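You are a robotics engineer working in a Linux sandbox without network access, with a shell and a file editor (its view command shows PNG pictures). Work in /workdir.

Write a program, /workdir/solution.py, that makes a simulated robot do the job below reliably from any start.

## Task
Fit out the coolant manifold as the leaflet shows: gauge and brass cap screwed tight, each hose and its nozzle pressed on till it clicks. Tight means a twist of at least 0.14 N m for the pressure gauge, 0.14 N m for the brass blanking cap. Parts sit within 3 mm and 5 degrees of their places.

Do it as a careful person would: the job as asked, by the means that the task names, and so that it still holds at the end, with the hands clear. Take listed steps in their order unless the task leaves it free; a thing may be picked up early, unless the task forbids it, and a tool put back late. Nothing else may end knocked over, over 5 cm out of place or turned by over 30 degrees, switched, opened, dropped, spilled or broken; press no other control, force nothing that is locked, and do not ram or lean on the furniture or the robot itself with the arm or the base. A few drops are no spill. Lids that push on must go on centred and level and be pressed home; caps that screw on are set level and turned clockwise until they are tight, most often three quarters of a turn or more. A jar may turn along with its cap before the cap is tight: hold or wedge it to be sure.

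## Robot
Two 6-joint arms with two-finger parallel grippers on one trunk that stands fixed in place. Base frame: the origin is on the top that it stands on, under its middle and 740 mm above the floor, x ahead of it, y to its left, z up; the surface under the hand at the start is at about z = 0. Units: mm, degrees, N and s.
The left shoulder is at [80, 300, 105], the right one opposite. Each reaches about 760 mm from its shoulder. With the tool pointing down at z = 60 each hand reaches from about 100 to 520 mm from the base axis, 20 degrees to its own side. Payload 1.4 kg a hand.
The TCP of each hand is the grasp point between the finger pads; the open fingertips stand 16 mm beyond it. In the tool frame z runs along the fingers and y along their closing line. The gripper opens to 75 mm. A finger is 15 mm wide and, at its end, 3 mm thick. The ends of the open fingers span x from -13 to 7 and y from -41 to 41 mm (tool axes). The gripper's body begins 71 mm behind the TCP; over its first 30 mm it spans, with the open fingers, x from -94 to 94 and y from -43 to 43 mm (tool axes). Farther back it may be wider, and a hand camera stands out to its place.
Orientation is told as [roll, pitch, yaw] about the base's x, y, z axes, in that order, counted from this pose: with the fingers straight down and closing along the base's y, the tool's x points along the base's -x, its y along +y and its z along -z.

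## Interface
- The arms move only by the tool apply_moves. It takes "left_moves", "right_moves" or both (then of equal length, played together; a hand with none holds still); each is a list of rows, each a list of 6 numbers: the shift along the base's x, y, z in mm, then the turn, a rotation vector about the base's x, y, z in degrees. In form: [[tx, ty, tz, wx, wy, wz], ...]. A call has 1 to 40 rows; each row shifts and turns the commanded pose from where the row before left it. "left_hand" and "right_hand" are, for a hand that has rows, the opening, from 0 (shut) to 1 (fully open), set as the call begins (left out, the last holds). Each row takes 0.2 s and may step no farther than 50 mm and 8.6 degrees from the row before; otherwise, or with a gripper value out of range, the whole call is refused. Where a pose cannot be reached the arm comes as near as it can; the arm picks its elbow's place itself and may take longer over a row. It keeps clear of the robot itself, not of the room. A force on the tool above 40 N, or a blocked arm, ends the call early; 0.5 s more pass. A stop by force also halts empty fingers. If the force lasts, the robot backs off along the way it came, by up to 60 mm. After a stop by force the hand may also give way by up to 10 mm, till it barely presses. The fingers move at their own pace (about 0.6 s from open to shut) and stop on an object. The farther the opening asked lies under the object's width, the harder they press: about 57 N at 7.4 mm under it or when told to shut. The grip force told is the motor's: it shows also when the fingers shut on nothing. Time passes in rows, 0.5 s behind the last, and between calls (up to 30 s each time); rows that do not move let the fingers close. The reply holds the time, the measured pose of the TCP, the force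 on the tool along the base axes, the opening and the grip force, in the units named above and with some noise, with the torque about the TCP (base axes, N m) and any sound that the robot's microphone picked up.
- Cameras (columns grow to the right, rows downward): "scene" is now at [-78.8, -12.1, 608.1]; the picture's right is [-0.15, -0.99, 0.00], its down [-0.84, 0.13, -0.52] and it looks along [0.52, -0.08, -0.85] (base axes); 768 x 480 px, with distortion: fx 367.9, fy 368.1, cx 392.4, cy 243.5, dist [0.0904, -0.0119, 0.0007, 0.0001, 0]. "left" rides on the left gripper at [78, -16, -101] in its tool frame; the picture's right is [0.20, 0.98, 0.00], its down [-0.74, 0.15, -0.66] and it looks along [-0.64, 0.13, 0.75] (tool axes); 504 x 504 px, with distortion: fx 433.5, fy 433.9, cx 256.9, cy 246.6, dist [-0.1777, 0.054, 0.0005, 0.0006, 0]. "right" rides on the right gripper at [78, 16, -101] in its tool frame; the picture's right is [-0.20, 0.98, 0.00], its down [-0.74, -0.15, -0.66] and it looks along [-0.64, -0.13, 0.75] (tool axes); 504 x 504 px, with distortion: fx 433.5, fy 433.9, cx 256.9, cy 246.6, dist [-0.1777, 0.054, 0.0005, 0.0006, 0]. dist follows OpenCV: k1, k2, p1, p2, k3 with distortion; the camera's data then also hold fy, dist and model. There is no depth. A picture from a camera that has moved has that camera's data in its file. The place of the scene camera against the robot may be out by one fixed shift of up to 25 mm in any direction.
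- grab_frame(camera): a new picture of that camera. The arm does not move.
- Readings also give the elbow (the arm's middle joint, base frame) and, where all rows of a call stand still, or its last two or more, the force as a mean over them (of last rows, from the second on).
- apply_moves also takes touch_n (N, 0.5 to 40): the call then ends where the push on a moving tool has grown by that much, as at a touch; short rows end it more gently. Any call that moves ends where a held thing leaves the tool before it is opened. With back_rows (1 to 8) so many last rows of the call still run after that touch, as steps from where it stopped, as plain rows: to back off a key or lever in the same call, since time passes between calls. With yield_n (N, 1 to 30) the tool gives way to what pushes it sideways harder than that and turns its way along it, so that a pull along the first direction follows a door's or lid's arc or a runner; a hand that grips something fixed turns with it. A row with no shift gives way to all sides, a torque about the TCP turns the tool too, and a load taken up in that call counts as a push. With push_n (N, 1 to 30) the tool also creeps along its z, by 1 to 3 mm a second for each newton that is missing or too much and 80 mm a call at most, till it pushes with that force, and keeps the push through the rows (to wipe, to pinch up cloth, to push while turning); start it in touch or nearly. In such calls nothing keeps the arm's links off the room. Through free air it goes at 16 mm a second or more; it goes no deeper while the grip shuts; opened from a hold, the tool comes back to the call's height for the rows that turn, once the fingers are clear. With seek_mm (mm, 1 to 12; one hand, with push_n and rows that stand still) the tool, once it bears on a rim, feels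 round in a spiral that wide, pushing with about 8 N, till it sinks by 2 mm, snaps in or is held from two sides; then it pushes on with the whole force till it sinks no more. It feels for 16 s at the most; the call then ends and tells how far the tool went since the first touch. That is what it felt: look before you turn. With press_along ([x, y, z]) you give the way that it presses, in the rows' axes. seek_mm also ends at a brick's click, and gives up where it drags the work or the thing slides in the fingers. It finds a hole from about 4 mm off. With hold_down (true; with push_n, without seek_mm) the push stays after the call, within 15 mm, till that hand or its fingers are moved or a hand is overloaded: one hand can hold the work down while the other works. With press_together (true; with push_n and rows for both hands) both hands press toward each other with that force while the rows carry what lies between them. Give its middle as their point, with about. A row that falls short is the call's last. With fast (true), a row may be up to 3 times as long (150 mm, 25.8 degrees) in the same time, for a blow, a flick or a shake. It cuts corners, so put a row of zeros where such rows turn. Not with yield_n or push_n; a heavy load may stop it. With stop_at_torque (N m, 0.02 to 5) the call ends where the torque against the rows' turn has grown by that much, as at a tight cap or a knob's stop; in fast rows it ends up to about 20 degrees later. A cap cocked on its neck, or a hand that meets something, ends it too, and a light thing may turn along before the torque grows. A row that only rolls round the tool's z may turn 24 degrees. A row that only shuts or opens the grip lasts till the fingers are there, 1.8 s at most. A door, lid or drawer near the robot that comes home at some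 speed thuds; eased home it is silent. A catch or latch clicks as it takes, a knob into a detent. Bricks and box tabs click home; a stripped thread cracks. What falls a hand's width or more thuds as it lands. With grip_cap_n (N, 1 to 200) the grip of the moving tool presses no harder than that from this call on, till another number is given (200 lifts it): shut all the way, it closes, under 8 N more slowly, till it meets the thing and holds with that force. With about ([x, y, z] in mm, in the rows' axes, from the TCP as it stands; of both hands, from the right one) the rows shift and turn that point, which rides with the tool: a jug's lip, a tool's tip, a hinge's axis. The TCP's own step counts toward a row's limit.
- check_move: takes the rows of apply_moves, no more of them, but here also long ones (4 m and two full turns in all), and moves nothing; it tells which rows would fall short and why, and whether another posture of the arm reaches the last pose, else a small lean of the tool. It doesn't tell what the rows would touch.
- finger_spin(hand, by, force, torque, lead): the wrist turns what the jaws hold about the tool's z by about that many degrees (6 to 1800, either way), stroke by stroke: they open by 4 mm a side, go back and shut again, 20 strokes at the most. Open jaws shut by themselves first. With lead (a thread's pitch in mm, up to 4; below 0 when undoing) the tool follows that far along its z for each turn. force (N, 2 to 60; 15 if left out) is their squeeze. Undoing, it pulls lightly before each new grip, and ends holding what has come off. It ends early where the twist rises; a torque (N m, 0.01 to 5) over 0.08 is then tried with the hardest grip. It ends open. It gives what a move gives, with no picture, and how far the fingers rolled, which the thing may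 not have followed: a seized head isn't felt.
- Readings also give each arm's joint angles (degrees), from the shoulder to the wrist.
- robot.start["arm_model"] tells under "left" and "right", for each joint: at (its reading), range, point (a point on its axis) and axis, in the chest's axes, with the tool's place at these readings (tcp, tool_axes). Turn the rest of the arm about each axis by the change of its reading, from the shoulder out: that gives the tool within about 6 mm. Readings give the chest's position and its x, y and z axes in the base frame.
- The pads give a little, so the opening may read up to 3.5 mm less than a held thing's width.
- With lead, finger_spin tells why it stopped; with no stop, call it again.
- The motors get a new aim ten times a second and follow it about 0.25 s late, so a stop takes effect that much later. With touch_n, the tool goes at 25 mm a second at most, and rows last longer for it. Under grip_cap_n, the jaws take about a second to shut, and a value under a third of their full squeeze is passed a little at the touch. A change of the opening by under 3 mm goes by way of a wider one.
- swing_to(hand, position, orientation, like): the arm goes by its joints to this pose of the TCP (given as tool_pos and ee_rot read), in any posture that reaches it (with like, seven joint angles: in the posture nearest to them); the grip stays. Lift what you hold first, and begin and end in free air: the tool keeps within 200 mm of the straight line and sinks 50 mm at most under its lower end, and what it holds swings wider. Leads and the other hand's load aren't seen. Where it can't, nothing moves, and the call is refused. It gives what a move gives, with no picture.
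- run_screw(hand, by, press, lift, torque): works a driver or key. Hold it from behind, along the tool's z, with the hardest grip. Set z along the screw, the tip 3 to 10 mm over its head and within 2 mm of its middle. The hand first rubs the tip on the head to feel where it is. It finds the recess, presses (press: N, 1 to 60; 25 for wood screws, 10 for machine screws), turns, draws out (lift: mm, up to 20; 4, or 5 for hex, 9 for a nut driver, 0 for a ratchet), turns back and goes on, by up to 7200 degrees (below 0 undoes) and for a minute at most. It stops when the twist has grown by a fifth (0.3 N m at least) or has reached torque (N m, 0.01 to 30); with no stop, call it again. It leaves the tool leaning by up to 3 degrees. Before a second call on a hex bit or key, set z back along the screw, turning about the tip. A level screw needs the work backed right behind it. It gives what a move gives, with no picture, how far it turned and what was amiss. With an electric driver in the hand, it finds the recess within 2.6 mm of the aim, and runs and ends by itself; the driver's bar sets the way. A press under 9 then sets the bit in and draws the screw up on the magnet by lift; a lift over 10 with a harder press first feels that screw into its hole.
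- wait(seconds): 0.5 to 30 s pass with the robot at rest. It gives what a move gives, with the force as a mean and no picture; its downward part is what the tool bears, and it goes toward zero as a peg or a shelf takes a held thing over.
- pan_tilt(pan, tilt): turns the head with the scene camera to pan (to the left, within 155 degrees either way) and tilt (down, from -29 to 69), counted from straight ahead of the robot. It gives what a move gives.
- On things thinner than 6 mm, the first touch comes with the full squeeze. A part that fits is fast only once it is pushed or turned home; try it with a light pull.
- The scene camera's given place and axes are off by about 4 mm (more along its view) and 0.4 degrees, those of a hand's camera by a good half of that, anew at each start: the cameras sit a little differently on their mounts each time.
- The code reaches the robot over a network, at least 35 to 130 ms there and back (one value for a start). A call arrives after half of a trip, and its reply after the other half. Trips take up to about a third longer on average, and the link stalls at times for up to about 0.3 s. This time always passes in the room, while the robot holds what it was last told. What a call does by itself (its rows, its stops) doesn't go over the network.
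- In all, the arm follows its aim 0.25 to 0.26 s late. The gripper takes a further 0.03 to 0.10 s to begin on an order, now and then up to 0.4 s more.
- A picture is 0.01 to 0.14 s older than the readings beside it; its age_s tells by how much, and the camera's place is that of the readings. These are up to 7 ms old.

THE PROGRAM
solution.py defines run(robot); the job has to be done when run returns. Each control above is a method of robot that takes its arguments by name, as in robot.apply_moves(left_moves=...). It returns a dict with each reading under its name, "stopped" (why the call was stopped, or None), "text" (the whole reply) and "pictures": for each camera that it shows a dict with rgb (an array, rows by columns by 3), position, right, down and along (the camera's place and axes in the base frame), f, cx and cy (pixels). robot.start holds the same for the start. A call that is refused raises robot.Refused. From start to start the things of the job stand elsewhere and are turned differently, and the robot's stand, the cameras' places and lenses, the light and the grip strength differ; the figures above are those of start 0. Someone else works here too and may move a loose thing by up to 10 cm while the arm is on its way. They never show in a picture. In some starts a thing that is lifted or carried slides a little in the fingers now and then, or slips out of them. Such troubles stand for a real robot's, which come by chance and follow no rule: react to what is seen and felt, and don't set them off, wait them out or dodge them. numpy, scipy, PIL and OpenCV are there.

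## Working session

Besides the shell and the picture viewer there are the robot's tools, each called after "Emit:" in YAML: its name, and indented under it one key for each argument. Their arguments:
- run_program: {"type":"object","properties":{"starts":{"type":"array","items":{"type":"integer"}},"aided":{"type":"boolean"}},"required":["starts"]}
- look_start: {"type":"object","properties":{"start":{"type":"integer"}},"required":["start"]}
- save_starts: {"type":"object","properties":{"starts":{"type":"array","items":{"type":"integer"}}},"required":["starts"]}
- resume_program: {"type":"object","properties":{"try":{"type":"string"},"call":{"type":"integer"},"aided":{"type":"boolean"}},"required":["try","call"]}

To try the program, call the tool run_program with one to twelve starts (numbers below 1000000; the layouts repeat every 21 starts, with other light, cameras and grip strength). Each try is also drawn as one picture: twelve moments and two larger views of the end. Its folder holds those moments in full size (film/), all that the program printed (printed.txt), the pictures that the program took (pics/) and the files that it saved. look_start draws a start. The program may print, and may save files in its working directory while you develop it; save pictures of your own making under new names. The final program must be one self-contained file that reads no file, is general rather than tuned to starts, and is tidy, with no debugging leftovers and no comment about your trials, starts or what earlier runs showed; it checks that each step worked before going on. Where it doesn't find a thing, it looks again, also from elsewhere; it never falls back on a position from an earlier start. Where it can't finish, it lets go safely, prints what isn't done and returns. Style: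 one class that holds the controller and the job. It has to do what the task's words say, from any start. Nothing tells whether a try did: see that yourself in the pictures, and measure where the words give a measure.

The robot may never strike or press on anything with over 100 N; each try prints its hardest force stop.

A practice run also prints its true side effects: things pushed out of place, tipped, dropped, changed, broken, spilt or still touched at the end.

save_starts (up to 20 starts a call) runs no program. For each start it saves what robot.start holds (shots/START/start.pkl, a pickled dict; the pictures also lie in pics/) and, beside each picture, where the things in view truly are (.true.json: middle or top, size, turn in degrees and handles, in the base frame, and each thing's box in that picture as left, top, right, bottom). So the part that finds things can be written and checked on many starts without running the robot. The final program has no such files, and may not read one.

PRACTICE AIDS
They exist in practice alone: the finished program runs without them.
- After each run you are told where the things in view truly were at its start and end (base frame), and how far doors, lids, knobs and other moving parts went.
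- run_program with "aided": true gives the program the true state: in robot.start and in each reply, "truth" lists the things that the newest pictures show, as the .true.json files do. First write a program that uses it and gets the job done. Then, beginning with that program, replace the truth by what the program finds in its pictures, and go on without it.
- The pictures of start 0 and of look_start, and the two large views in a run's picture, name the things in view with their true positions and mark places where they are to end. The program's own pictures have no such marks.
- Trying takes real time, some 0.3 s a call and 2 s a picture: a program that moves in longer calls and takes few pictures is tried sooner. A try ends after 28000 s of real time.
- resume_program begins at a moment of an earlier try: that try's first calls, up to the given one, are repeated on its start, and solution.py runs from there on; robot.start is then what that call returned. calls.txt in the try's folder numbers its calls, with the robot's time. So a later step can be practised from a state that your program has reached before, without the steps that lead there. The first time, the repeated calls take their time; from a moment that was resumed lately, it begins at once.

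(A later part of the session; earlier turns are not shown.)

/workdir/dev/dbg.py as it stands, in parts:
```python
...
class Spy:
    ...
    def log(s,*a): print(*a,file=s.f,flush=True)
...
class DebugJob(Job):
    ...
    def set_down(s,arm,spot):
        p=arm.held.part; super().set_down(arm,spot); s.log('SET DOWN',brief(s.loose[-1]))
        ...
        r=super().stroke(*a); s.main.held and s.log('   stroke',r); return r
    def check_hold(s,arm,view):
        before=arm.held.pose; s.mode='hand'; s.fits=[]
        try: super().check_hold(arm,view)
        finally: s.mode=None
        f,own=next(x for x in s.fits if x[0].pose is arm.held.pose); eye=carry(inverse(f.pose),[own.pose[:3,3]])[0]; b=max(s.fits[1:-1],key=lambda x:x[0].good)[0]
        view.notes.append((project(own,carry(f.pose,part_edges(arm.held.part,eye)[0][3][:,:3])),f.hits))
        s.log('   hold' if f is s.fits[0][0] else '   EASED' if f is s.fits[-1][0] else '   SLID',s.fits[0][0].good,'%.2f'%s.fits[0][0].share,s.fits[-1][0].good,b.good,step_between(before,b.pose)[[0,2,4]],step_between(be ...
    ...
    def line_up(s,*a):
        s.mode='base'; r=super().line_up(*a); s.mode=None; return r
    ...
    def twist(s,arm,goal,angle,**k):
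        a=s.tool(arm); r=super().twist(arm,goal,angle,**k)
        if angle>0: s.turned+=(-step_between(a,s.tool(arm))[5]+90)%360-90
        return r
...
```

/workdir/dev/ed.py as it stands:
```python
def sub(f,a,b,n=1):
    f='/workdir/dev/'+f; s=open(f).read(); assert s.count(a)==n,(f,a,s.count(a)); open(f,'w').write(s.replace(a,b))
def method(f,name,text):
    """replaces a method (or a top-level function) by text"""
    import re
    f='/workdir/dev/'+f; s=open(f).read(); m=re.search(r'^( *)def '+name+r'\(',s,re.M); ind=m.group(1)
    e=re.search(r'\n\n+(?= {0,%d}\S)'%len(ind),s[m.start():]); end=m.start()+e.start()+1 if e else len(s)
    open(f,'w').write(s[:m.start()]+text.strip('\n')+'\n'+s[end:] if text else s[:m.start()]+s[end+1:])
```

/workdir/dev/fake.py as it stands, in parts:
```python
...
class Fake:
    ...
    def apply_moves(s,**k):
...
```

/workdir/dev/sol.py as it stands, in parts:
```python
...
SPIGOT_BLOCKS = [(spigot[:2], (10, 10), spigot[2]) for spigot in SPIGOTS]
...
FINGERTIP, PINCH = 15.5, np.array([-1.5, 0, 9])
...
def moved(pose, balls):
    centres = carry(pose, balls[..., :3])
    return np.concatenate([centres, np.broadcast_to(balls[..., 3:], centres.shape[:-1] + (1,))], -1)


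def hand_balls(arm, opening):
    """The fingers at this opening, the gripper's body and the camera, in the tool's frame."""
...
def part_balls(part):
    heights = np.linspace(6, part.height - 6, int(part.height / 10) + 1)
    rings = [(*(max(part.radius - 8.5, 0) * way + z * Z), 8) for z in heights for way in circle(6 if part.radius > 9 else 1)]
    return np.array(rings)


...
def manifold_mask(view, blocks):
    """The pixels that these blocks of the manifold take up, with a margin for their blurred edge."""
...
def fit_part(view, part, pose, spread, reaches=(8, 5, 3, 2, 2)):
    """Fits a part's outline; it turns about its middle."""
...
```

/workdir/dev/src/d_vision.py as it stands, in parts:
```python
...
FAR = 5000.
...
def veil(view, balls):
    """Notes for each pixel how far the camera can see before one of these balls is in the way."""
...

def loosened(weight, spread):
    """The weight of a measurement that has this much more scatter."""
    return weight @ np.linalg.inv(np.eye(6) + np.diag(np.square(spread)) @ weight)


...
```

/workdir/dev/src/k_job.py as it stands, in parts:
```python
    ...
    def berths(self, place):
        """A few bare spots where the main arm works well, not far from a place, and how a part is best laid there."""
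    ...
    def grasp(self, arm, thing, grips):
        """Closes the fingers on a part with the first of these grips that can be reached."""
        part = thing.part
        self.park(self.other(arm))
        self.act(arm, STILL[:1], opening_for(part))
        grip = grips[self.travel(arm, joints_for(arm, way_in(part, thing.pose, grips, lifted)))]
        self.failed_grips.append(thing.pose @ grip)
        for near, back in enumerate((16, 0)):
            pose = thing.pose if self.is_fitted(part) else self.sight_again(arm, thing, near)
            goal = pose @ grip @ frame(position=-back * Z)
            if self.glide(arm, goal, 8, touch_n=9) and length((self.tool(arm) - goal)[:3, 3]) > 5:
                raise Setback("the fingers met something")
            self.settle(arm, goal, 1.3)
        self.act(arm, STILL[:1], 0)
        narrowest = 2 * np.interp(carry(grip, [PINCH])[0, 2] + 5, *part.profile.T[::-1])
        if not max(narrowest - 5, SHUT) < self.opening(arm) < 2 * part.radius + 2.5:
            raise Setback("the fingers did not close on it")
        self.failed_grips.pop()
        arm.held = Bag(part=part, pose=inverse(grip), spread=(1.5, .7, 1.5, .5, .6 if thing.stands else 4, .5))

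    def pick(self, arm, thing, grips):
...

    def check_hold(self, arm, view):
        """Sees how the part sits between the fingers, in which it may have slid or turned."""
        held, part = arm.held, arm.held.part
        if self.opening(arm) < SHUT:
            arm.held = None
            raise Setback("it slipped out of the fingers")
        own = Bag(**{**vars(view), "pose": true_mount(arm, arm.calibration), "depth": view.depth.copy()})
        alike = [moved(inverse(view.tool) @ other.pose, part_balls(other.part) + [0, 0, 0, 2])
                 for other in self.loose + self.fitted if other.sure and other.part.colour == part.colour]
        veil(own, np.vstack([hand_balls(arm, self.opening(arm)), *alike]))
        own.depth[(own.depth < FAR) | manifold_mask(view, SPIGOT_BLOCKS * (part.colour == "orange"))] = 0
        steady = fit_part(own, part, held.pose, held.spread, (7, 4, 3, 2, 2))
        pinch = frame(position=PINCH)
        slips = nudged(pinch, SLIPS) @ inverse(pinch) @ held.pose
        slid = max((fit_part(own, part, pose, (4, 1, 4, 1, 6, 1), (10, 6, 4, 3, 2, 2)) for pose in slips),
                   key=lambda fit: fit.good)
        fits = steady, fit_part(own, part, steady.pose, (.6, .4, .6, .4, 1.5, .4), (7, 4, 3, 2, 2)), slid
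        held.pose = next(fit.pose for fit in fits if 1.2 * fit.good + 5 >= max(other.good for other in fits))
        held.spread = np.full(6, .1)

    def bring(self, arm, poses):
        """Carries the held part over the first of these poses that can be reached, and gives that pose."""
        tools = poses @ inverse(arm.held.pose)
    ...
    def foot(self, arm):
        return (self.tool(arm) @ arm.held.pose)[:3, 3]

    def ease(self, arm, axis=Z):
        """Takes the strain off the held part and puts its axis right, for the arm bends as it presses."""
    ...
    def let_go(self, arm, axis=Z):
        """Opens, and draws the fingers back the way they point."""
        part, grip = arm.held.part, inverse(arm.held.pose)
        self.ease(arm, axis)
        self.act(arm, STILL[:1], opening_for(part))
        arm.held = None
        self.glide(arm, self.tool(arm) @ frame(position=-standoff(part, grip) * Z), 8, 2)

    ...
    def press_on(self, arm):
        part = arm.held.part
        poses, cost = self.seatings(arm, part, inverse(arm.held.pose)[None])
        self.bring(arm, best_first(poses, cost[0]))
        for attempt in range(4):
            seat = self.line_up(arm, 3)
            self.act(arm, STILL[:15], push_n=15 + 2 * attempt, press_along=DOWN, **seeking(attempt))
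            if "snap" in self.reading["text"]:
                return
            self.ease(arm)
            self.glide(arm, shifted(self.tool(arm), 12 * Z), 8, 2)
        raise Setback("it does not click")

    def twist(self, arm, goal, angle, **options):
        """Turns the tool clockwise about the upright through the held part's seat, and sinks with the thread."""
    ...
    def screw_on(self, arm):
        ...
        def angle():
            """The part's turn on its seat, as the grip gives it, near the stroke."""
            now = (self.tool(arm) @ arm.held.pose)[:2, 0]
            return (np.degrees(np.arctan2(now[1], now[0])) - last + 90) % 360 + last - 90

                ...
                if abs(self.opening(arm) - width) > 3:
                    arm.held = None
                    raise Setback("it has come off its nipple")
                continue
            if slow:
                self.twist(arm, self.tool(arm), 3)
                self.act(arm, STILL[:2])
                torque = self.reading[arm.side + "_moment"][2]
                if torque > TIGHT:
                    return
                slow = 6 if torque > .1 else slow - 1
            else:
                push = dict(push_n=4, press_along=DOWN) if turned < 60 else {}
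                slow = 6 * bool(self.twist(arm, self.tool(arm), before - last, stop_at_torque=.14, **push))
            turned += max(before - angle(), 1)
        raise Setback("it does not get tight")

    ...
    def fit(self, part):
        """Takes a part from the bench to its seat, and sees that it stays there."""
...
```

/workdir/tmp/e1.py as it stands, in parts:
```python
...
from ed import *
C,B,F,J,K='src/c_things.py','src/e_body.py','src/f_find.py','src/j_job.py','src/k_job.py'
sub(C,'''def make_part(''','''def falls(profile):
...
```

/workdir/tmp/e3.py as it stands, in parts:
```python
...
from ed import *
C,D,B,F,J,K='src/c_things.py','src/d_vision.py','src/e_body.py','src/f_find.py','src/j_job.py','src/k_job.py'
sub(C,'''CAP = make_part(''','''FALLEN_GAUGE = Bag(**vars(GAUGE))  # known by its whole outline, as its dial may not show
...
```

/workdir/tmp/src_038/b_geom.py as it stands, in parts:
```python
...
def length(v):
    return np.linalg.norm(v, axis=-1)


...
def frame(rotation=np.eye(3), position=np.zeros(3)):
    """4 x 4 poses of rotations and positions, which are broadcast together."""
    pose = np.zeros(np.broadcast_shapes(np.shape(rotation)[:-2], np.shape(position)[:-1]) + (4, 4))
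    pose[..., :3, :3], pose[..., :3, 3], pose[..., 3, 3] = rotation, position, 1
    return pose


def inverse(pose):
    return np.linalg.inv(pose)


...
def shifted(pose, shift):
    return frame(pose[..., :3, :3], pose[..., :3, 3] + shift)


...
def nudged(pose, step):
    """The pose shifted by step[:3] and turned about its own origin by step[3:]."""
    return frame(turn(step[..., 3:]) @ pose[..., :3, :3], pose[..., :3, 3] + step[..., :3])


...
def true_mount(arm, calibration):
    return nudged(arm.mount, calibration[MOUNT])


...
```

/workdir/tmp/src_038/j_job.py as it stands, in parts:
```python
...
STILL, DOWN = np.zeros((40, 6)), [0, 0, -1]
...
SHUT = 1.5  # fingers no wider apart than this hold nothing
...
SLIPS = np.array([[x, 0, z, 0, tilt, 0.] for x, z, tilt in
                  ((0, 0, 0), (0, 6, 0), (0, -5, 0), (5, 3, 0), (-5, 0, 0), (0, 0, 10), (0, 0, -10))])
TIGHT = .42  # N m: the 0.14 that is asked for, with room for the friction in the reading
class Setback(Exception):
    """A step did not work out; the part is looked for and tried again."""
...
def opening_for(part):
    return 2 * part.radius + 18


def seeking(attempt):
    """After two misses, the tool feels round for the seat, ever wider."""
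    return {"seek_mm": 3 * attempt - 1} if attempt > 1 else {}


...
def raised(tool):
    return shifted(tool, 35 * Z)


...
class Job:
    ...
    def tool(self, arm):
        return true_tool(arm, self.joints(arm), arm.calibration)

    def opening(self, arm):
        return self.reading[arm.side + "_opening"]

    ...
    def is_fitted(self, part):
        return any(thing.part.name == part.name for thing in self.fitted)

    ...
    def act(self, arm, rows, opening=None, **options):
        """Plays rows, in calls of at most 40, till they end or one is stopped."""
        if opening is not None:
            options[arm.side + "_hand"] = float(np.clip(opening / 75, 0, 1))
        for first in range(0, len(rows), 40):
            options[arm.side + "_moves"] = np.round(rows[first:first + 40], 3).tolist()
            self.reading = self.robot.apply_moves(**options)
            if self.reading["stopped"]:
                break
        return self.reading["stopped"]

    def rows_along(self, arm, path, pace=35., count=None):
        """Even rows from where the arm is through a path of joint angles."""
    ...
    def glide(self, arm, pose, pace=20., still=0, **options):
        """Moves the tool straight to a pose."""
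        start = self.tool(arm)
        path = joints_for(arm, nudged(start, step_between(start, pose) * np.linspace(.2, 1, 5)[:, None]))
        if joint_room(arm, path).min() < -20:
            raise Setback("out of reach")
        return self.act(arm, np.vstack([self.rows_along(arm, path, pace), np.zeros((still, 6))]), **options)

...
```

```bash
cd /workdir/dev; grep -h TIGHT ../runs/03[4-9]*/log.txt | sed 's/\[/ /g; s/\]//g' | awk '{print $3, $7}' | sort -k2 -n | awk '{a[NR]=$0} END{print a[1],"|",a[2],"|",a[int(NR/2)],"|",a[NR-2],"|",a[NR-1],"|",a[NR], NR}';  grep -h TIGHT ../runs/03[4-9]*/log.txt | awk '{print $3}' | sort -n | xargs | cut -c1-60; grep -oh "heard: [a-z, ]*" ../runs/03[4-9]*/log.txt | sort | uniq -c
cat > /tmp/e.py <<'EOF'
import sys; sys.path.insert(0,'/workdir/dev')
from ed import *
method('src/k_job.py','check_hold','''
    def check_hold(self, arm, view):
        """Sees how the part sits between the fingers. It is taken to have sunk, or turned, only if that shows plainly."""
        held, part = arm.held, arm.held.part
        if self.opening(arm) < SHUT:
            arm.held = None
            raise Setback("it slipped out of the fingers")
        own = Bag(**{**vars(view), "pose": true_mount(arm, arm.calibration), "depth": view.depth.copy()})
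        alike = [moved(inverse(view.tool) @ other.pose, part_balls(other.part) + [0, 0, 0, 2])
                 for other in self.loose + self.fitted if other.sure and other.part.colour == part.colour]
        veil(own, np.vstack([hand_balls(arm, self.opening(arm)), *alike]))
        own.depth[(own.depth < FAR) | manifold_mask(view, SPIGOT_BLOCKS * (part.colour == "orange"))] = 0
        steady = fit_part(own, part, held.pose, held.spread, (7, 4, 3, 2, 2))
        fits = [steady, fit_part(own, part, steady.pose, (.8, .5, .8, .3, .4, .3), (7, 4, 3, 2, 2))]
        pinch = frame(position=PINCH)
        sunk = shifted(held.pose, np.outer([0, -4, -8, 4], view.tool[2, :3]))
        turned = nudged(pinch, SLIPS) @ inverse(pinch) @ held.pose
        for poses, spread in (sunk, (3, .8, 3, .3, .4, .3)), (turned, (4, 1, 4, 1, 6, 1)):
            fits.append(max((fit_part(own, part, pose, spread, (10, 6, 4, 3, 2, 2)) for pose in poses), key=coverage))
        held.pose = next(fit.pose for fit in fits if 1.2 * coverage(fit) + 5 >= max(map(coverage, fits)))
        held.spread = np.full(6, .1)
''')
sub('src/d_vision.py','''def loosened(''','''def coverage(fit):
    """How much edge a fit explains; points that crowd together count once."""
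    return len(np.unique((fit.hits / 4).round(), axis=0))


def loosened(''')
sub('src/j_job.py','''            self.reading = self.robot.apply_moves(**options)
            if self.reading["stopped"]:
''','''            self.reading = self.robot.apply_moves(**options)
            on, off = (self.reading["text"].rfind(sound) for sound in ("snap", "pop"))
            if arm.held and on != off:
                arm.held.clicked = on > off
            if self.reading["stopped"]:
''')
sub('src/k_job.py','''        arm.held = Bag(part=part, pose=inverse(grip), spread=(1.5, .7, 1.5, .5, .6 if thing.stands else 4, .5))
''','''        spread = 1.5, .7, 1.5, .5, .6 if thing.stands else 4, .5
        arm.held = Bag(part=part, pose=inverse(grip), spread=spread, clicked=False)
''')
sub('src/k_job.py','''            seat = self.line_up(arm, 3)
            self.act(arm, STILL[:15], push_n=15 + 2 * attempt, press_along=DOWN, **seeking(attempt))
            if "snap" in self.reading["text"]:
                return
            self.ease(arm)
            self.glide(arm, shifted(self.tool(arm), 12 * Z), 8, 2)
''','''            self.line_up(arm, 3)
            self.act(arm, STILL[:15], push_n=15 + 2 * attempt, press_along=DOWN, **seeking(attempt))
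            if not arm.held.clicked:
                self.ease(arm)
            if not arm.held.clicked:
                self.glide(arm, shifted(self.tool(arm), 12 * Z), 8, 2)
            if arm.held.clicked:
                return
''')
sub('src/k_job.py','''                if torque > TIGHT:
                    return
''','''                if torque > TIGHT and (turned > 500 or self.foot(arm)[2] < seat[2] + 2.5):
                    return
                if torque > TIGHT:
                    self.twist(arm, self.tool(arm), angle() - first, stop_at_torque=1)
                    raise Setback("it jams before it is down")
''')
method('src/k_job.py','recover','''
    def is_caught(self, arm):
        """Whether the held part is on its seat and does not come away with a light pull."""
        near = length(self.foot(arm) - arm.held.part.seat) < 15
        return self.is_fitted(arm.held.part) or near and self.glide(arm, raised(self.tool(arm)), 8, touch_n=12)

    def recover(self):
        """After a setback: nothing stays in the fingers, and they come clear."""
        for arm in self.arms:
            with suppress(*self.troubles):
                if arm.held and self.opening(arm) > SHUT and not self.is_caught(arm):
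                    for berth in self.berths(self.tool(arm)[:3, 3]):
                        with suppress(*self.troubles):
                            if arm.held and self.opening(arm) > SHUT:
                                self.set_down(arm, berth)
                if arm.held and self.opening(arm) > SHUT:
                    self.let_go(arm, (self.tool(arm) @ arm.held.pose)[:3, 2])
            held, arm.held = arm.held, None
            with suppress(*self.troubles):
                if self.tool(arm)[2, 3] < 200:
                    self.act(arm, STILL[:1], opening_for(held.part) if held else max(self.opening(arm), 30))
                    self.glide(arm, self.tool(arm) @ frame(position=-40 * Z), 8, 2)
''')
EOF
python3 /tmp/e.py; sh build.sh; python3 -c "import sol"; grep -n "pop\|snap" ../start0/*.txt 2>/dev/null | head -3; grep -n -A22 "def check_hold" dbg.py | head -12; grep -n "def shifted" -A3 src/b_geom.py
```

```text
1077 32.8 | 1089 32.8 | 1079 34.1 | 1106 35.1 | 1098 35.2 | 1078 35.4 94
1076 1076 1077 1078 1078 1078 1078 1078 1078 1078 1079 1079 
      5 heard: pop
    294 heard: snap
      1 heard: snap, snap
     15 heard: thud
      3 heard: thud, thud
68:    def check_hold(s,arm,view):
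69-        before=arm.held.pose; s.mode='hand'; s.fits=[]
70-        try: super().check_hold(arm,view)
71-        finally: s.mode=None
72-        f,own=next(x for x in s.fits if x[0].pose is arm.held.pose); eye=carry(inverse(f.pose),[own.pose[:3,3]])[0]; b=max(s.fits[1:-1],key=lambda x:x[0].good)[0]
73-        view.notes.append((project(own,carry(f.pose,part_edges(arm.held.part,eye)[0][3][:,:3])),f.hits))
74-        s.log('   hold' if f is s.fits[0][0] else '   EASED' if f is s.fits[-1][0] else '   SLID',s.fits[0][0].good,'%.2f'%s.fits[0][0].share,s.fits[-1][0].good,b.good,step_between(before,b.pose)[[0,2,4]],step_between(before,arm.held.pose)[[0,2,4]],'foot',(view.tool@arm.held.pose)[:3,3],s.truly(arm.held.part))
75-    def truly(s,part):
76-        t=s.spy.truth.get(NAMES[part.name]); return ('true',t['centre'],t['tilt'],t['yaw']) if t else ''
77-    def sight_again(s,arm,thing,near):
78-        before=thing.pose; s.mode='again'
79-        s.grades=[]
46:def shifted(pose, shift):
47-    return frame(pose[..., :3, :3], pose[..., :3, 3] + shift)
48-
49-
```

```bash
cd /workdir/dev; cat > /tmp/e.py <<'EOF'
import sys; sys.path.insert(0,'/workdir/dev')
from ed import *
sub('src/k_job.py','''                if arm.held and self.opening(arm) > SHUT:
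                    self.let_go(arm, (self.tool(arm) @ arm.held.pose)[:3, 2])
''','')
sub('src/j_job.py','''            on, off = (self.reading["text"].rfind(sound) for sound in ("snap", "pop"))
''','''            on, off = (self.reading["text"].partition("heard:")[2].rfind(sound) for sound in ("snap", "pop"))
''')
sub('dbg.py',"b=max(s.fits[1:-1],key=lambda x:x[0].good)[0]","b=max(s.fits[6:],key=lambda x:coverage(x[0]))[0]; c=max(s.fits[2:6],key=lambda x:coverage(x[0]))[0]")
sub('dbg.py',"s.log('   hold' if f is s.fits[0][0] else '   EASED' if f is s.fits[-1][0] else '   SLID',s.fits[0][0].good,'%.2f'%s.fits[0][0].share,s.fits[-1][0].good,b.good,","s.log('   hold' if f is s.fits[0][0] else '   EASED' if f is s.fits[1][0] else '   SLID' if f is c else '   SLID-TURNED',coverage(s.fits[0][0]),'%.2f'%s.fits[0][0].share,coverage(s.fits[1][0]),coverage(c),coverage(b),")
EOF
python3 /tmp/e.py; sh build.sh; python3 -c "import dbg"; cat chaos.py; ls wrapper*
```

```text
from dbg import *
class Chaos(DebugJob):
    """practice only: lets parts fall at random moments of a carry"""
    P=.5
    def travel(s,arm,goals):
        r=s.__dict__.setdefault('luck',np.random.default_rng(int(abs(s.spy.start['left_tool_pos'][0])*100)+s.spy.n)); d=s.__dict__.setdefault('drops',[])
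        s.armed=bool(arm.held) and arm.held.part.name not in d and len(d)<4 and r.random()<s.P
        try: return super().travel(arm,goals)
        finally: s.armed=False
    def act(s,arm,rows,opening=None,**k):
        if getattr(s,'armed',False):
            s.armed=False; s.drops.append(arm.held.part.name); i=int(s.luck.integers(0,len(rows)-1))
            if i: super().act(arm,rows[:i])
            s.log('CHAOS',arm.held.part.name,'row',i,'of',len(rows),'foot',s.foot(arm),'tilt %.0f'%angle_between((s.tool(arm)@arm.held.pose)[:3,2],Z))
            super().act(arm,np.vstack([rows[i:i+3],STILL[:2]]),s.opening(arm)+4); super().act(arm,STILL[:1],0)
            s.reading['stopped']='chaos'; return 'chaos'
        return super().act(arm,rows,opening,**k)
    def locate(s,part):
        try: return super().locate(part)
        finally: s.log('TRULY',part.name,s.truly(part))
def chaos_run(robot):
    j=Chaos(robot)
    try: j.work()
    except Exception: j.log(traceback.format_exc()); print(traceback.format_exc()[-600:])
    j.save()
wrapper.py
```

Emit:
run_program:
  starts: [65,68,77,81,84,85,86,87,88,89,90,91]
  aided: true

```text
start 65: the program ran to its end; ended at 785 s after 500 calls; force stops 0; side effects: none; picture: runs/040_start65/film.png
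truly, at the start (base frame, mm): pressure gauge middle [436.0, -100.0, 17.0], turned -51.0 degrees; brass blanking cap middle [414.0, -241.0, 8.0], turned -37.0 degrees; long coolant hose middle [289.0, -25.0, 63.0], turned -61.0 degrees; medium coolant hose middle [241.0, -51.0, 49.0], turned -61.0 degrees; short coolant hose middle [245.0, -188.0, 25.0], turned 161.0 degrees; shower nozzle middle [227.0, -267.0, 16.0], turned -132.0 degrees; yellow collet middle [419.0, 182.0, 23.0], turned -90.0 degrees; blue collet middle [363.0, 182.0, 23.0], turned -90.0 degrees; blue collet middle [307.0, 182.0, 23.0], turned -90.0 degrees; knurled collet nut middle [255.0, 289.0, 11.0], turned -90.0 degrees; nozzle peg board middle [340.0, -425.0, 9.0], turned -90.0 degrees; ball stylus middle [419.0, 128.0, 47.0], turned -90.0 degrees; spot drill middle [363.0, 128.0, 43.0], turned -90.0 degrees; knurled collet nut middle [255.0, 363.0, 11.0], turned -90.0 degrees; collet block middle [335.0, 155.0, 9.0], turned -90.0 degrees; engraving point middle [307.0, 128.0, 42.0], turned -90.0 degrees
truly, at the end (base frame, mm): pressure gauge middle [340.0, -120.0, 51.0], turned 118.0 degrees; brass blanking cap middle [340.0, -320.0, 42.0], turned 83.0 degrees; long coolant hose middle [340.0, -220.0, 89.0], turned -180.0 degrees; medium coolant hose middle [340.0, -178.0, 75.0], turned -103.0 degrees; short coolant hose middle [340.0, -262.0, 61.0], turned -109.0 degrees; needle nozzle middle [340.0, -220.0, 154.0], turned -10.0 degrees; shower nozzle middle [340.0, -178.0, 122.0], turned -2.0 degrees; wide nozzle middle [340.0, -262.0, 92.0], turned 95.0 degrees; blue collet middle [363.0, 182.0, 23.0], turned -90.0 degrees; blue collet middle [307.0, 182.0, 23.0], turned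 -90.0 degrees; spot drill middle [363.0, 128.0, 43.0], turned -90.0 degrees; knurled collet nut middle [255.0, 289.0, 11.0], turned -90.0 degrees; yellow collet middle [419.0, 182.0, 23.0], turned -90.0 degrees; edge finder middle [251.0, 128.0, 45.0], turned -90.0 degrees; engraving point middle [307.0, 128.0, 42.0], turned -90.0 degrees; ball stylus middle [419.0, 128.0, 47.0], turned -90.0 degrees
The manifold is fitted out.

start 68: the program ran to its end; ended at 1894 s after 1260 calls; force stops 0; side effects: none; picture: runs/040_start68/film.png
truly, at the start (base frame, mm): pressure gauge middle [89.0, -47.0, 17.0], turned 144.0 degrees; brass blanking cap middle [119.0, -108.0, 8.0], turned -84.0 degrees; long coolant hose middle [374.0, -33.0, 63.0], turned -89.0 degrees; medium coolant hose middle [320.0, -34.0, 49.0], turned -89.0 degrees; short coolant hose middle [443.0, 69.0, 25.0], turned 100.0 degrees; needle nozzle middle [359.0, -113.0, 20.0], turned 88.0 degrees; shower nozzle middle [371.0, -352.0, 16.0], turned 122.0 degrees; wide nozzle middle [348.0, -188.0, 14.0], turned 2.0 degrees; coolant manifold leaflet middle [540.0, -238.0, 133.0], turned -84.0 degrees; yellow collet middle [369.0, 182.0, 23.0], turned -90.0 degrees; blue collet middle [313.0, 182.0, 23.0], turned -90.0 degrees; tool holder leaflet middle [539.0, 400.0, 133.0], turned -90.0 degrees; ball stylus middle [369.0, 128.0, 47.0], turned -90.0 degrees; spot drill middle [313.0, 128.0, 43.0], turned -90.0 degrees; blue collet middle [257.0, 182.0, 23.0], turned -90.0 degrees; nozzle peg board middle [290.0, -425.0, 9.0], turned -90.0 degrees
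truly, at the end (base frame, mm): pressure gauge middle [290.0, -120.0, 51.0], turned -96.0 degrees; brass blanking cap middle [78.0, -253.0, 8.0], turned -103.0 degrees; long coolant hose middle [290.0, -220.0, 89.0], turned -178.0 degrees; medium coolant hose middle [290.0, -178.0, 75.0], turned -109.0 degrees; short coolant hose middle [290.0, -262.0, 61.0], turned 130.0 degrees; needle nozzle middle [290.0, -220.0, 154.0], turned -1.0 degrees; shower nozzle middle [290.0, -178.0, 122.0], turned -177.0 degrees; wide nozzle middle [290.0, -262.0, 92.0], turned -77.0 degrees; tool holder leaflet middle [539.0, 400.0, 133.0], turned -90.0 degrees; blue collet middle [313.0, 182.0, 23.0], turned -90.0 degrees; yellow collet middle [369.0, 182.0, 23.0], turned -90.0 degrees; ball stylus middle [369.0, 128.0, 47.0], turned -90.0 degrees; spot drill middle [313.0, 128.0, 43.0], turned -90.0 degrees; coolant manifold leaflet middle [540.0, -238.0, 133.0], turned -84.0 degrees; blue collet middle [257.0, 182.0, 23.0], turned -90.0 degrees; engraving point middle [257.0, 128.0, 42.0], turned -90.0 degrees
Setback in fit: the move was stopped: stopped in row 16 (right hand): the held thing left the tool; the commanded pose is now the measured one
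Setback in fit: it is not to be found
Setback in fit: no free way
Setback in fit: no free way
Setback in fit: no free way
Setback in fit: no free way
Setback in fit: no free way
Setback in fit: no free way
Setback in fit: no free way
Setback in fit: no free way
Setback in fit: no free way
Setback in fit: no free way
Setback in fit: no free way
Setback in fit: no free way
Setback in fit: no free way
Setback in fit: no hand can get at it
Not done: brass blanking cap not fitted

start 77: the program ran to its end; ended at 815 s after 531 calls; force stops 0; side effects: none; picture: runs/040_start77/film.png
truly, at the start (base frame, mm): pressure gauge middle [433.0, -264.0, 17.0], turned 11.0 degrees; brass blanking cap middle [172.0, -329.0, 8.0], turned -42.0 degrees; long coolant hose middle [366.0, -28.0, 63.0], turned -118.0 degrees; medium coolant hose middle [319.0, -3.0, 49.0], turned -118.0 degrees; short coolant hose middle [423.0, -161.0, 25.0], turned 123.0 degrees; needle nozzle middle [223.0, -220.0, 20.0], turned 109.0 degrees; shower nozzle middle [284.0, -318.0, 16.0], turned 69.0 degrees; wide nozzle middle [249.0, -117.0, 14.0], turned 86.0 degrees; yellow collet middle [419.0, 182.0, 23.0], turned -90.0 degrees; blue collet middle [363.0, 182.0, 23.0], turned -90.0 degrees; blue collet middle [307.0, 182.0, 23.0], turned -90.0 degrees; coolant manifold leaflet middle [574.0, -293.0, 133.0], turned -91.0 degrees; knurled collet nut middle [255.0, 289.0, 11.0], turned -90.0 degrees; nozzle peg board middle [340.0, -425.0, 9.0], turned -90.0 degrees; ball stylus middle [419.0, 128.0, 47.0], turned -90.0 degrees; knurled collet nut middle [255.0, 363.0, 11.0], turned -90.0 degrees
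truly, at the end (base frame, mm): pressure gauge middle [340.0, -120.0, 51.0], turned -119.0 degrees; brass blanking cap middle [340.0, -320.0, 42.0], turned 119.0 degrees; long coolant hose middle [340.0, -220.0, 89.0], turned -166.0 degrees; medium coolant hose middle [340.0, -178.0, 75.0], turned -167.0 degrees; short coolant hose middle [340.0, -262.0, 61.0], turned -117.0 degrees; needle nozzle middle [340.0, -220.0, 154.0], turned 168.0 degrees; shower nozzle middle [340.0, -178.0, 122.0], turned 148.0 degrees; wide nozzle middle [340.0, -262.0, 92.0], turned 166.0 degrees; coolant manifold leaflet middle [574.0, -293.0, 133.0], turned -91.0 degrees; blue collet middle [307.0, 182.0, 23.0], turned -90.0 degrees; blue collet middle [363.0, 182.0, 23.0], turned -90.0 degrees; spot drill middle [363.0, 128.0, 43.0], turned -90.0 degrees; knurled collet nut middle [255.0, 289.0, 11.0], turned -90.0 degrees; edge finder middle [251.0, 128.0, 45.0], turned -90.0 degrees; engraving point middle [307.0, 128.0, 42.0], turned -90.0 degrees; yellow collet middle [251.0, 182.0, 23.0], turned -90.0 degrees
The manifold is fitted out.

start 81: the program ran to its end; ended at 876 s after 545 calls; force stops 0; side effects: none; picture: runs/040_start81/film.png
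truly, at the start (base frame, mm): pressure gauge middle [428.0, -287.0, 17.0], turned -58.0 degrees; brass blanking cap middle [137.0, -271.0, 8.0], turned 148.0 degrees; long coolant hose middle [357.0, -46.0, 63.0], turned -111.0 degrees; medium coolant hose middle [306.0, -27.0, 49.0], turned -111.0 degrees; short coolant hose middle [273.0, -292.0, 25.0], turned 94.0 degrees; needle nozzle middle [249.0, -128.0, 20.0], turned 88.0 degrees; yellow collet middle [419.0, 182.0, 23.0], turned -90.0 degrees; blue collet middle [363.0, 182.0, 23.0], turned -90.0 degrees; blue collet middle [307.0, 182.0, 23.0], turned -90.0 degrees; knurled collet nut middle [255.0, 289.0, 11.0], turned -90.0 degrees; nozzle peg board middle [340.0, -425.0, 9.0], turned -90.0 degrees; ball stylus middle [419.0, 128.0, 47.0], turned -90.0 degrees; spot drill middle [363.0, 128.0, 43.0], turned -90.0 degrees; knurled collet nut middle [255.0, 363.0, 11.0], turned -90.0 degrees; collet block middle [335.0, 155.0, 9.0], turned -90.0 degrees; coolant manifold leaflet middle [595.0, -291.0, 133.0], turned -92.0 degrees
truly, at the end (base frame, mm): pressure gauge middle [340.0, -120.0, 51.0], turned -128.0 degrees; brass blanking cap middle [340.0, -320.0, 42.0], turned 36.0 degrees; long coolant hose middle [340.0, -220.0, 89.0], turned -171.0 degrees; medium coolant hose middle [340.0, -178.0, 75.0], turned 158.0 degrees; short coolant hose middle [340.0, -262.0, 61.0], turned -156.0 degrees; needle nozzle middle [340.0, -220.0, 154.0], turned 138.0 degrees; shower nozzle middle [340.0, -178.0, 122.0], turned -96.0 degrees; wide nozzle middle [340.0, -262.0, 92.0], turned -73.0 degrees; coolant manifold leaflet middle [595.0, -291.0, 133.0], turned -92.0 degrees; blue collet middle [307.0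, 182.0, 23.0], turned -90.0 degrees; blue collet middle [363.0, 182.0, 23.0], turned -90.0 degrees; spot drill middle [363.0, 128.0, 43.0], turned -90.0 degrees; knurled collet nut middle [255.0, 289.0, 11.0], turned -90.0 degrees; edge finder middle [251.0, 128.0, 45.0], turned -90.0 degrees; engraving point middle [307.0, 128.0, 42.0], turned -90.0 degrees; yellow collet middle [251.0, 182.0, 23.0], turned -90.0 degrees
Setback in fit: it is not where it was
The manifold is fitted out.

start 84: the program ran to its end; ended at 749 s after 453 calls; force stops 0; side effects: none; picture: runs/040_start84/film.png
truly, at the start (base frame, mm): pressure gauge middle [188.0, -225.0, 17.0], turned 12.0 degrees; brass blanking cap middle [420.0, -483.0, 8.0], turned -177.0 degrees; long coolant hose middle [432.0, 16.0, 63.0], turned -67.0 degrees; medium coolant hose middle [383.0, -5.0, 49.0], turned -67.0 degrees; short coolant hose middle [399.0, -161.0, 25.0], turned 22.0 degrees; needle nozzle middle [420.0, -353.0, 20.0], turned 165.0 degrees; shower nozzle middle [306.0, -199.0, 16.0], turned 20.0 degrees; wide nozzle middle [198.0, -289.0, 14.0], turned 86.0 degrees; yellow collet middle [419.0, 182.0, 23.0], turned -90.0 degrees; blue collet middle [363.0, 182.0, 23.0], turned -90.0 degrees; blue collet middle [307.0, 182.0, 23.0], turned -90.0 degrees; knurled collet nut middle [255.0, 289.0, 11.0], turned -90.0 degrees; nozzle peg board middle [340.0, -425.0, 9.0], turned -90.0 degrees; ball stylus middle [419.0, 128.0, 47.0], turned -90.0 degrees; spot drill middle [363.0, 128.0, 43.0], turned -90.0 degrees; collet block middle [335.0, 155.0, 9.0], turned -90.0 degrees
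truly, at the end (base frame, mm): pressure gauge middle [340.0, -120.0, 51.0], turned 81.0 degrees; brass blanking cap middle [340.0, -320.0, 42.0], turned 143.0 degrees; long coolant hose middle [340.0, -220.0, 89.0], turned -69.0 degrees; medium coolant hose middle [340.0, -178.0, 75.0], turned -146.0 degrees; short coolant hose middle [340.0, -262.0, 61.0], turned -7.0 degrees; needle nozzle middle [340.0, -220.0, 154.0], turned -116.0 degrees; shower nozzle middle [340.0, -178.0, 122.0], turned -21.0 degrees; wide nozzle middle [340.0, -262.0, 92.0], turned -13.0 degrees; blue collet middle [307.0, 182.0, 23.0], turned -90.0 degrees; blue collet middle [363.0, 182.0, 23.0], turned -90.0 degrees; spot drill middle [363.0, 128.0, 43.0], turned -90.0 degrees; knurled collet nut middle [255.0, 289.0, 11.0], turned -90.0 degrees; edge finder middle [251.0, 128.0, 45.0], turned -90.0 degrees; engraving point middle [307.0, 128.0, 42.0], turned -90.0 degrees; yellow collet middle [251.0, 182.0, 23.0], turned -90.0 degrees; yellow collet middle [419.0, 182.0, 23.0], turned -90.0 degrees
The manifold is fitted out.

start 85: the program ran to its end; ended at 895 s after 548 calls; force stops 0; side effects: none; picture: runs/040_start85/film.png
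truly, at the start (base frame, mm): pressure gauge middle [187.0, -47.0, 17.0], turned -102.0 degrees; brass blanking cap middle [419.0, -242.0, 8.0], turned -146.0 degrees; long coolant hose middle [424.0, -58.0, 63.0], turned -103.0 degrees; medium coolant hose middle [371.0, -46.0, 49.0], turned -103.0 degrees; short coolant hose middle [132.0, -12.0, 25.0], turned -122.0 degrees; needle nozzle middle [427.0, -303.0, 20.0], turned 18.0 degrees; wide nozzle middle [298.0, -221.0, 14.0], turned 149.0 degrees; yellow collet middle [419.0, 182.0, 23.0], turned -90.0 degrees; blue collet middle [363.0, 182.0, 23.0], turned -90.0 degrees; blue collet middle [307.0, 182.0, 23.0], turned -90.0 degrees; knurled collet nut middle [255.0, 289.0, 11.0], turned -90.0 degrees; nozzle peg board middle [340.0, -425.0, 9.0], turned -90.0 degrees; ball stylus middle [419.0, 128.0, 47.0], turned -90.0 degrees; knurled collet nut middle [255.0, 363.0, 11.0], turned -90.0 degrees; spot drill middle [363.0, 128.0, 43.0], turned -90.0 degrees; collet block middle [335.0, 155.0, 9.0], turned -90.0 degrees
truly, at the end (base frame, mm): pressure gauge middle [340.0, -120.0, 51.0], turned 88.0 degrees; brass blanking cap middle [340.0, -320.0, 42.0], turned -27.0 degrees; long coolant hose middle [340.0, -220.0, 89.0], turned -103.0 degrees; medium coolant hose middle [340.0, -178.0, 75.0], turned -69.0 degrees; short coolant hose middle [340.0, -262.0, 61.0], turned -101.0 degrees; needle nozzle middle [340.0, -220.0, 154.0], turned -1.0 degrees; shower nozzle middle [340.0, -178.0, 122.0], turned -132.0 degrees; wide nozzle middle [340.0, -262.0, 92.0], turned -122.0 degrees; coolant manifold leaflet middle [592.0, -241.0, 133.0], turned -87.0 degrees; blue collet middle [363.0, 182.0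, 23.0], turned -90.0 degrees; blue collet middle [307.0, 182.0, 23.0], turned -90.0 degrees; spot drill middle [363.0, 128.0, 43.0], turned -90.0 degrees; knurled collet nut middle [255.0, 289.0, 11.0], turned -90.0 degrees; nozzle peg board middle [340.0, -425.0, 9.0], turned -90.0 degrees; edge finder middle [251.0, 128.0, 45.0], turned -90.0 degrees; yellow collet middle [419.0, 182.0, 23.0], turned -90.0 degrees
Setback in fit: it slipped out of the fingers
Setback in fit: no free way
The manifold is fitted out.

start 86: the program ran to its end; ended at 816 s after 515 calls; force stops 0; side effects: none; picture: runs/040_start86/film.png
truly, at the start (base frame, mm): pressure gauge middle [436.0, -100.0, 17.0], turned -51.0 degrees; brass blanking cap middle [414.0, -241.0, 8.0], turned -37.0 degrees; long coolant hose middle [289.0, -25.0, 63.0], turned -61.0 degrees; medium coolant hose middle [241.0, -51.0, 49.0], turned -61.0 degrees; short coolant hose middle [245.0, -188.0, 25.0], turned 161.0 degrees; shower nozzle middle [227.0, -267.0, 16.0], turned -132.0 degrees; yellow collet middle [419.0, 182.0, 23.0], turned -90.0 degrees; blue collet middle [363.0, 182.0, 23.0], turned -90.0 degrees; blue collet middle [307.0, 182.0, 23.0], turned -90.0 degrees; knurled collet nut middle [255.0, 289.0, 11.0], turned -90.0 degrees; nozzle peg board middle [340.0, -425.0, 9.0], turned -90.0 degrees; ball stylus middle [419.0, 128.0, 47.0], turned -90.0 degrees; spot drill middle [363.0, 128.0, 43.0], turned -90.0 degrees; collet block middle [335.0, 155.0, 9.0], turned -90.0 degrees; engraving point middle [307.0, 128.0, 42.0], turned -90.0 degrees; yellow collet middle [251.0, 182.0, 23.0], turned -90.0 degrees
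truly, at the end (base frame, mm): pressure gauge middle [340.0, -120.0, 51.0], turned 98.0 degrees; brass blanking cap middle [340.0, -320.0, 42.0], turned 83.0 degrees; long coolant hose middle [340.0, -220.0, 89.0], turned -60.0 degrees; medium coolant hose middle [340.0, -178.0, 75.0], turned -144.0 degrees; short coolant hose middle [340.0, -262.0, 61.0], turned 141.0 degrees; needle nozzle middle [340.0, -220.0, 154.0], turned -10.0 degrees; shower nozzle middle [340.0, -178.0, 122.0], turned -152.0 degrees; wide nozzle middle [340.0, -262.0, 92.0], turned 94.0 degrees; blue collet middle [363.0, 182.0, 23.0], turned -90.0 degrees; blue collet middle [307.0, 182.0, 23.0], turned -90.0 degrees; spot drill middle [363.0, 128.0, 43.0], turned -90.0 degrees; knurled collet nut middle [255.0, 289.0, 11.0], turned -90.0 degrees; yellow collet middle [419.0, 182.0, 23.0], turned -90.0 degrees; edge finder middle [251.0, 128.0, 45.0], turned -90.0 degrees; engraving point middle [307.0, 128.0, 42.0], turned -90.0 degrees; ball stylus middle [419.0, 128.0, 47.0], turned -90.0 degrees
Setback in fit: it is not where it was
The manifold is fitted out.

start 87: the program ran to its end; ended at 774 s after 487 calls; force stops 0; side effects: none; picture: runs/040_start87/film.png
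truly, at the start (base frame, mm): pressure gauge middle [239.0, -349.0, 17.0], turned -4.0 degrees; brass blanking cap middle [235.0, -186.0, 8.0], turned -88.0 degrees; long coolant hose middle [421.0, -51.0, 63.0], turned -101.0 degrees; medium coolant hose middle [368.0, -41.0, 49.0], turned -101.0 degrees; short coolant hose middle [178.0, -135.0, 25.0], turned -49.0 degrees; needle nozzle middle [272.0, -267.0, 20.0], turned 138.0 degrees; shower nozzle middle [443.0, -166.0, 16.0], turned -111.0 degrees; wide nozzle middle [455.0, -257.0, 14.0], turned 166.0 degrees; yellow collet middle [419.0, 182.0, 23.0], turned -90.0 degrees; blue collet middle [363.0, 182.0, 23.0], turned -90.0 degrees; blue collet middle [307.0, 182.0, 23.0], turned -90.0 degrees; knurled collet nut middle [255.0, 289.0, 11.0], turned -90.0 degrees; nozzle peg board middle [340.0, -425.0, 9.0], turned -90.0 degrees; ball stylus middle [419.0, 128.0, 47.0], turned -90.0 degrees; spot drill middle [363.0, 128.0, 43.0], turned -90.0 degrees; collet block middle [335.0, 155.0, 9.0], turned -90.0 degrees
truly, at the end (base frame, mm): pressure gauge middle [340.0, -120.0, 51.0], turned 15.0 degrees; brass blanking cap middle [340.0, -320.0, 42.0], turned -79.0 degrees; long coolant hose middle [340.0, -220.0, 89.0], turned 139.0 degrees; medium coolant hose middle [340.0, -178.0, 75.0], turned 170.0 degrees; short coolant hose middle [340.0, -262.0, 61.0], turned -59.0 degrees; needle nozzle middle [340.0, -220.0, 154.0], turned -145.0 degrees; shower nozzle middle [340.0, -178.0, 122.0], turned 20.0 degrees; wide nozzle middle [340.0, -262.0, 92.0], turned -64.0 degrees; blue collet middle [363.0, 182.0, 23.0], turned -90.0 degrees; blue collet middle [307.0, 182.0, 23.0], turned -90.0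 degrees; spot drill middle [363.0, 128.0, 43.0], turned -90.0 degrees; knurled collet nut middle [255.0, 289.0, 11.0], turned -90.0 degrees; yellow collet middle [419.0, 182.0, 23.0], turned -90.0 degrees; tool holder leaflet middle [589.0, 400.0, 133.0], turned -90.0 degrees; ball stylus middle [419.0, 128.0, 47.0], turned -90.0 degrees; edge finder middle [251.0, 128.0, 45.0], turned -90.0 degrees
The manifold is fitted out.

start 88: the program ran to its end; ended at 872 s after 539 calls; force stops 0; side effects: none; picture: runs/040_start88/film.png
truly, at the start (base frame, mm): pressure gauge middle [458.0, 69.0, 17.0], turned -95.0 degrees; brass blanking cap middle [412.0, -292.0, 8.0], turned -34.0 degrees; long coolant hose middle [331.0, -26.0, 63.0], turned -70.0 degrees; medium coolant hose middle [280.0, -44.0, 49.0], turned -70.0 degrees; short coolant hose middle [348.0, -165.0, 25.0], turned 158.0 degrees; needle nozzle middle [231.0, -263.0, 20.0], turned -151.0 degrees; wide nozzle middle [125.0, -270.0, 14.0], turned 105.0 degrees; yellow collet middle [369.0, 182.0, 23.0], turned -90.0 degrees; coolant manifold leaflet middle [557.0, -260.0, 133.0], turned -94.0 degrees; blue collet middle [313.0, 182.0, 23.0], turned -90.0 degrees; tool holder leaflet middle [539.0, 400.0, 133.0], turned -90.0 degrees; ball stylus middle [369.0, 128.0, 47.0], turned -90.0 degrees; spot drill middle [313.0, 128.0, 43.0], turned -90.0 degrees; blue collet middle [257.0, 182.0, 23.0], turned -90.0 degrees; nozzle peg board middle [290.0, -425.0, 9.0], turned -90.0 degrees; collet block middle [285.0, 155.0, 9.0], turned -90.0 degrees
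truly, at the end (base frame, mm): pressure gauge middle [290.0, -120.0, 51.0], turned -35.0 degrees; brass blanking cap middle [290.0, -320.0, 42.0], turned -73.0 degrees; long coolant hose middle [290.0, -220.0, 89.0], turned -70.0 degrees; medium coolant hose middle [290.0, -178.0, 75.0], turned -91.0 degrees; short coolant hose middle [290.0, -262.0, 61.0], turned 138.0 degrees; needle nozzle middle [290.0, -220.0, 154.0], turned -70.0 degrees; shower nozzle middle [290.0, -178.0, 122.0], turned -100.0 degrees; wide nozzle middle [290.0, -262.0, 92.0], turned 24.0 degrees; tool holder leaflet middle [539.0, 400.0, 133.0], turned -90.0 degrees; blue collet middle [313.0, 182.0, 23.0], turned -90.0 degrees; yellow collet middle [369.0, 182.0, 23.0], turned -90.0 degrees; ball stylus middle [369.0, 128.0, 47.0], turned -90.0 degrees; spot drill middle [313.0, 128.0, 43.0], turned -90.0 degrees; blue collet middle [257.0, 182.0, 23.0], turned -90.0 degrees; coolant manifold leaflet middle [557.0, -260.0, 133.0], turned -94.0 degrees; engraving point middle [257.0, 128.0, 42.0], turned -90.0 degrees
The manifold is fitted out.

start 89: the program ran to its end; ended at 788 s after 456 calls; force stops 0; side effects: none; picture: runs/040_start89/film.png
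truly, at the start (base frame, mm): pressure gauge middle [89.0, -47.0, 17.0], turned 144.0 degrees; brass blanking cap middle [119.0, -108.0, 8.0], turned -84.0 degrees; long coolant hose middle [374.0, -33.0, 63.0], turned -89.0 degrees; medium coolant hose middle [320.0, -34.0, 49.0], turned -89.0 degrees; short coolant hose middle [443.0, 69.0, 25.0], turned 100.0 degrees; needle nozzle middle [359.0, -113.0, 20.0], turned 88.0 degrees; shower nozzle middle [371.0, -352.0, 16.0], turned 122.0 degrees; wide nozzle middle [348.0, -188.0, 14.0], turned 2.0 degrees; coolant manifold leaflet middle [540.0, -238.0, 133.0], turned -84.0 degrees; yellow collet middle [369.0, 182.0, 23.0], turned -90.0 degrees; blue collet middle [313.0, 182.0, 23.0], turned -90.0 degrees; tool holder leaflet middle [539.0, 400.0, 133.0], turned -90.0 degrees; ball stylus middle [369.0, 128.0, 47.0], turned -90.0 degrees; spot drill middle [313.0, 128.0, 43.0], turned -90.0 degrees; blue collet middle [257.0, 182.0, 23.0], turned -90.0 degrees; nozzle peg board middle [290.0, -425.0, 9.0], turned -90.0 degrees
truly, at the end (base frame, mm): pressure gauge middle [290.0, -120.0, 51.0], turned -146.0 degrees; brass blanking cap middle [290.0, -320.0, 42.0], turned 176.0 degrees; long coolant hose middle [290.0, -220.0, 89.0], turned -169.0 degrees; medium coolant hose middle [290.0, -178.0, 75.0], turned -108.0 degrees; short coolant hose middle [290.0, -262.0, 61.0], turned 121.0 degrees; needle nozzle middle [290.0, -220.0, 154.0], turned 8.0 degrees; shower nozzle middle [290.0, -178.0, 122.0], turned -78.0 degrees; wide nozzle middle [290.0, -262.0, 92.0], turned 171.0 degrees; tool holder leaflet middle [539.0, 400.0, 133.0], turned -90.0 degrees; blue collet middle [313.0, 182.0, 23.0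], turned -90.0 degrees; yellow collet middle [369.0, 182.0, 23.0], turned -90.0 degrees; ball stylus middle [369.0, 128.0, 47.0], turned -90.0 degrees; spot drill middle [313.0, 128.0, 43.0], turned -90.0 degrees; coolant manifold leaflet middle [540.0, -238.0, 133.0], turned -84.0 degrees; blue collet middle [257.0, 182.0, 23.0], turned -90.0 degrees; engraving point middle [257.0, 128.0, 42.0], turned -90.0 degrees
The manifold is fitted out.

start 90: the program ran to its end; ended at 826 s after 515 calls; force stops 0; side effects: none; picture: runs/040_start90/film.png
truly, at the start (base frame, mm): pressure gauge middle [445.0, -71.0, 17.0], turned -3.0 degrees; long coolant hose middle [305.0, -44.0, 63.0], turned -73.0 degrees; medium coolant hose middle [254.0, -60.0, 49.0], turned -73.0 degrees; short coolant hose middle [247.0, -154.0, 25.0], turned 8.0 degrees; shower nozzle middle [232.0, -255.0, 16.0], turned -50.0 degrees; wide nozzle middle [279.0, -343.0, 14.0], turned -128.0 degrees; yellow collet middle [419.0, 182.0, 23.0], turned -90.0 degrees; blue collet middle [363.0, 182.0, 23.0], turned -90.0 degrees; blue collet middle [307.0, 182.0, 23.0], turned -90.0 degrees; knurled collet nut middle [255.0, 289.0, 11.0], turned -90.0 degrees; nozzle peg board middle [340.0, -425.0, 9.0], turned -90.0 degrees; ball stylus middle [419.0, 128.0, 47.0], turned -90.0 degrees; spot drill middle [363.0, 128.0, 43.0], turned -90.0 degrees; knurled collet nut middle [255.0, 363.0, 11.0], turned -90.0 degrees; collet block middle [335.0, 155.0, 9.0], turned -90.0 degrees; yellow collet middle [251.0, 182.0, 23.0], turned -90.0 degrees
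truly, at the end (base frame, mm): pressure gauge middle [340.0, -120.0, 51.0], turned -83.0 degrees; brass blanking cap middle [340.0, -320.0, 42.0], turned -57.0 degrees; long coolant hose middle [340.0, -220.0, 89.0], turned -131.0 degrees; medium coolant hose middle [340.0, -178.0, 75.0], turned -152.0 degrees; short coolant hose middle [340.0, -262.0, 61.0], turned 108.0 degrees; needle nozzle middle [340.0, -220.0, 154.0], turned 143.0 degrees; shower nozzle middle [340.0, -178.0, 122.0], turned -61.0 degrees; wide nozzle middle [340.0, -262.0, 92.0], turned 114.0 degrees; blue collet middle [363.0, 182.0, 23.0], turned -90.0 degrees; blue collet middle [307.0, 182.0, 23.0], turned -90.0 degrees; spot drill middle [363.0, 128.0, 43.0], turned -90.0 degrees; knurled collet nut middle [255.0, 289.0, 11.0], turned -90.0 degrees; edge finder middle [251.0, 128.0, 45.0], turned -90.0 degrees; engraving point middle [307.0, 128.0, 42.0], turned -90.0 degrees; yellow collet middle [419.0, 182.0, 23.0], turned -90.0 degrees; yellow collet middle [251.0, 182.0, 23.0], turned -90.0 degrees
Setback in fit: the move was stopped: stopped in row 8 (right hand): the held thing left the tool; the commanded pose is now the measured one
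The manifold is fitted out.

start 91: the program ran to its end; ended at 749 s after 474 calls; force stops 0; side effects: none; picture: runs/040_start91/film.png
truly, at the start (base frame, mm): pressure gauge middle [128.0, -121.0, 17.0], turned -83.0 degrees; brass blanking cap middle [208.0, -434.0, 14.0], turned -17.0 degrees; long coolant hose middle [290.0, -43.0, 63.0], turned -91.0 degrees; medium coolant hose middle [236.0, -42.0, 49.0], turned -91.0 degrees; short coolant hose middle [233.0, -205.0, 25.0], turned 5.0 degrees; needle nozzle middle [336.0, -502.0, 20.0], turned 111.0 degrees; shower nozzle middle [381.0, -514.0, 16.0], turned 152.0 degrees; wide nozzle middle [366.0, -270.0, 14.0], turned -63.0 degrees; yellow collet middle [369.0, 182.0, 23.0], turned -90.0 degrees; blue collet middle [313.0, 182.0, 23.0], turned -90.0 degrees; tool holder leaflet middle [539.0, 400.0, 133.0], turned -90.0 degrees; ball stylus middle [369.0, 128.0, 47.0], turned -90.0 degrees; blue collet middle [257.0, 182.0, 23.0], turned -90.0 degrees; spot drill middle [313.0, 128.0, 43.0], turned -90.0 degrees; collet block middle [285.0, 155.0, 9.0], turned -90.0 degrees; knurled collet nut middle [205.0, 289.0, 11.0], turned -90.0 degrees
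truly, at the end (base frame, mm): pressure gauge middle [290.0, -120.0, 51.0], turned -174.0 degrees; brass blanking cap middle [290.0, -320.0, 42.0], turned 26.0 degrees; long coolant hose middle [290.0, -220.0, 89.0], turned -92.0 degrees; medium coolant hose middle [290.0, -178.0, 75.0], turned -140.0 degrees; short coolant hose middle [290.0, -262.0, 61.0], turned 94.0 degrees; needle nozzle middle [290.0, -220.0, 154.0], turned 152.0 degrees; shower nozzle middle [290.0, -178.0, 122.0], turned -19.0 degrees; wide nozzle middle [290.0, -262.0, 92.0], turned -34.0 degrees; tool holder leaflet middle [539.0, 400.0, 133.0], turned -90.0 degrees; coolant manifold leaflet middle [555.0, -193.0, 133.0], turned -93.0 degrees; blue collet middle [313.0, 182.0, 23.0], turned -90.0 degrees; yellow collet middle [369.0, 182.0, 23.0], turned -90.0 degrees; ball stylus middle [369.0, 128.0, 47.0], turned -90.0 degrees; spot drill middle [313.0, 128.0, 43.0], turned -90.0 degrees; blue collet middle [257.0, 182.0, 23.0], turned -90.0 degrees; engraving point middle [257.0, 128.0, 42.0], turned -90.0 degrees
The manifold is fitted out.
```

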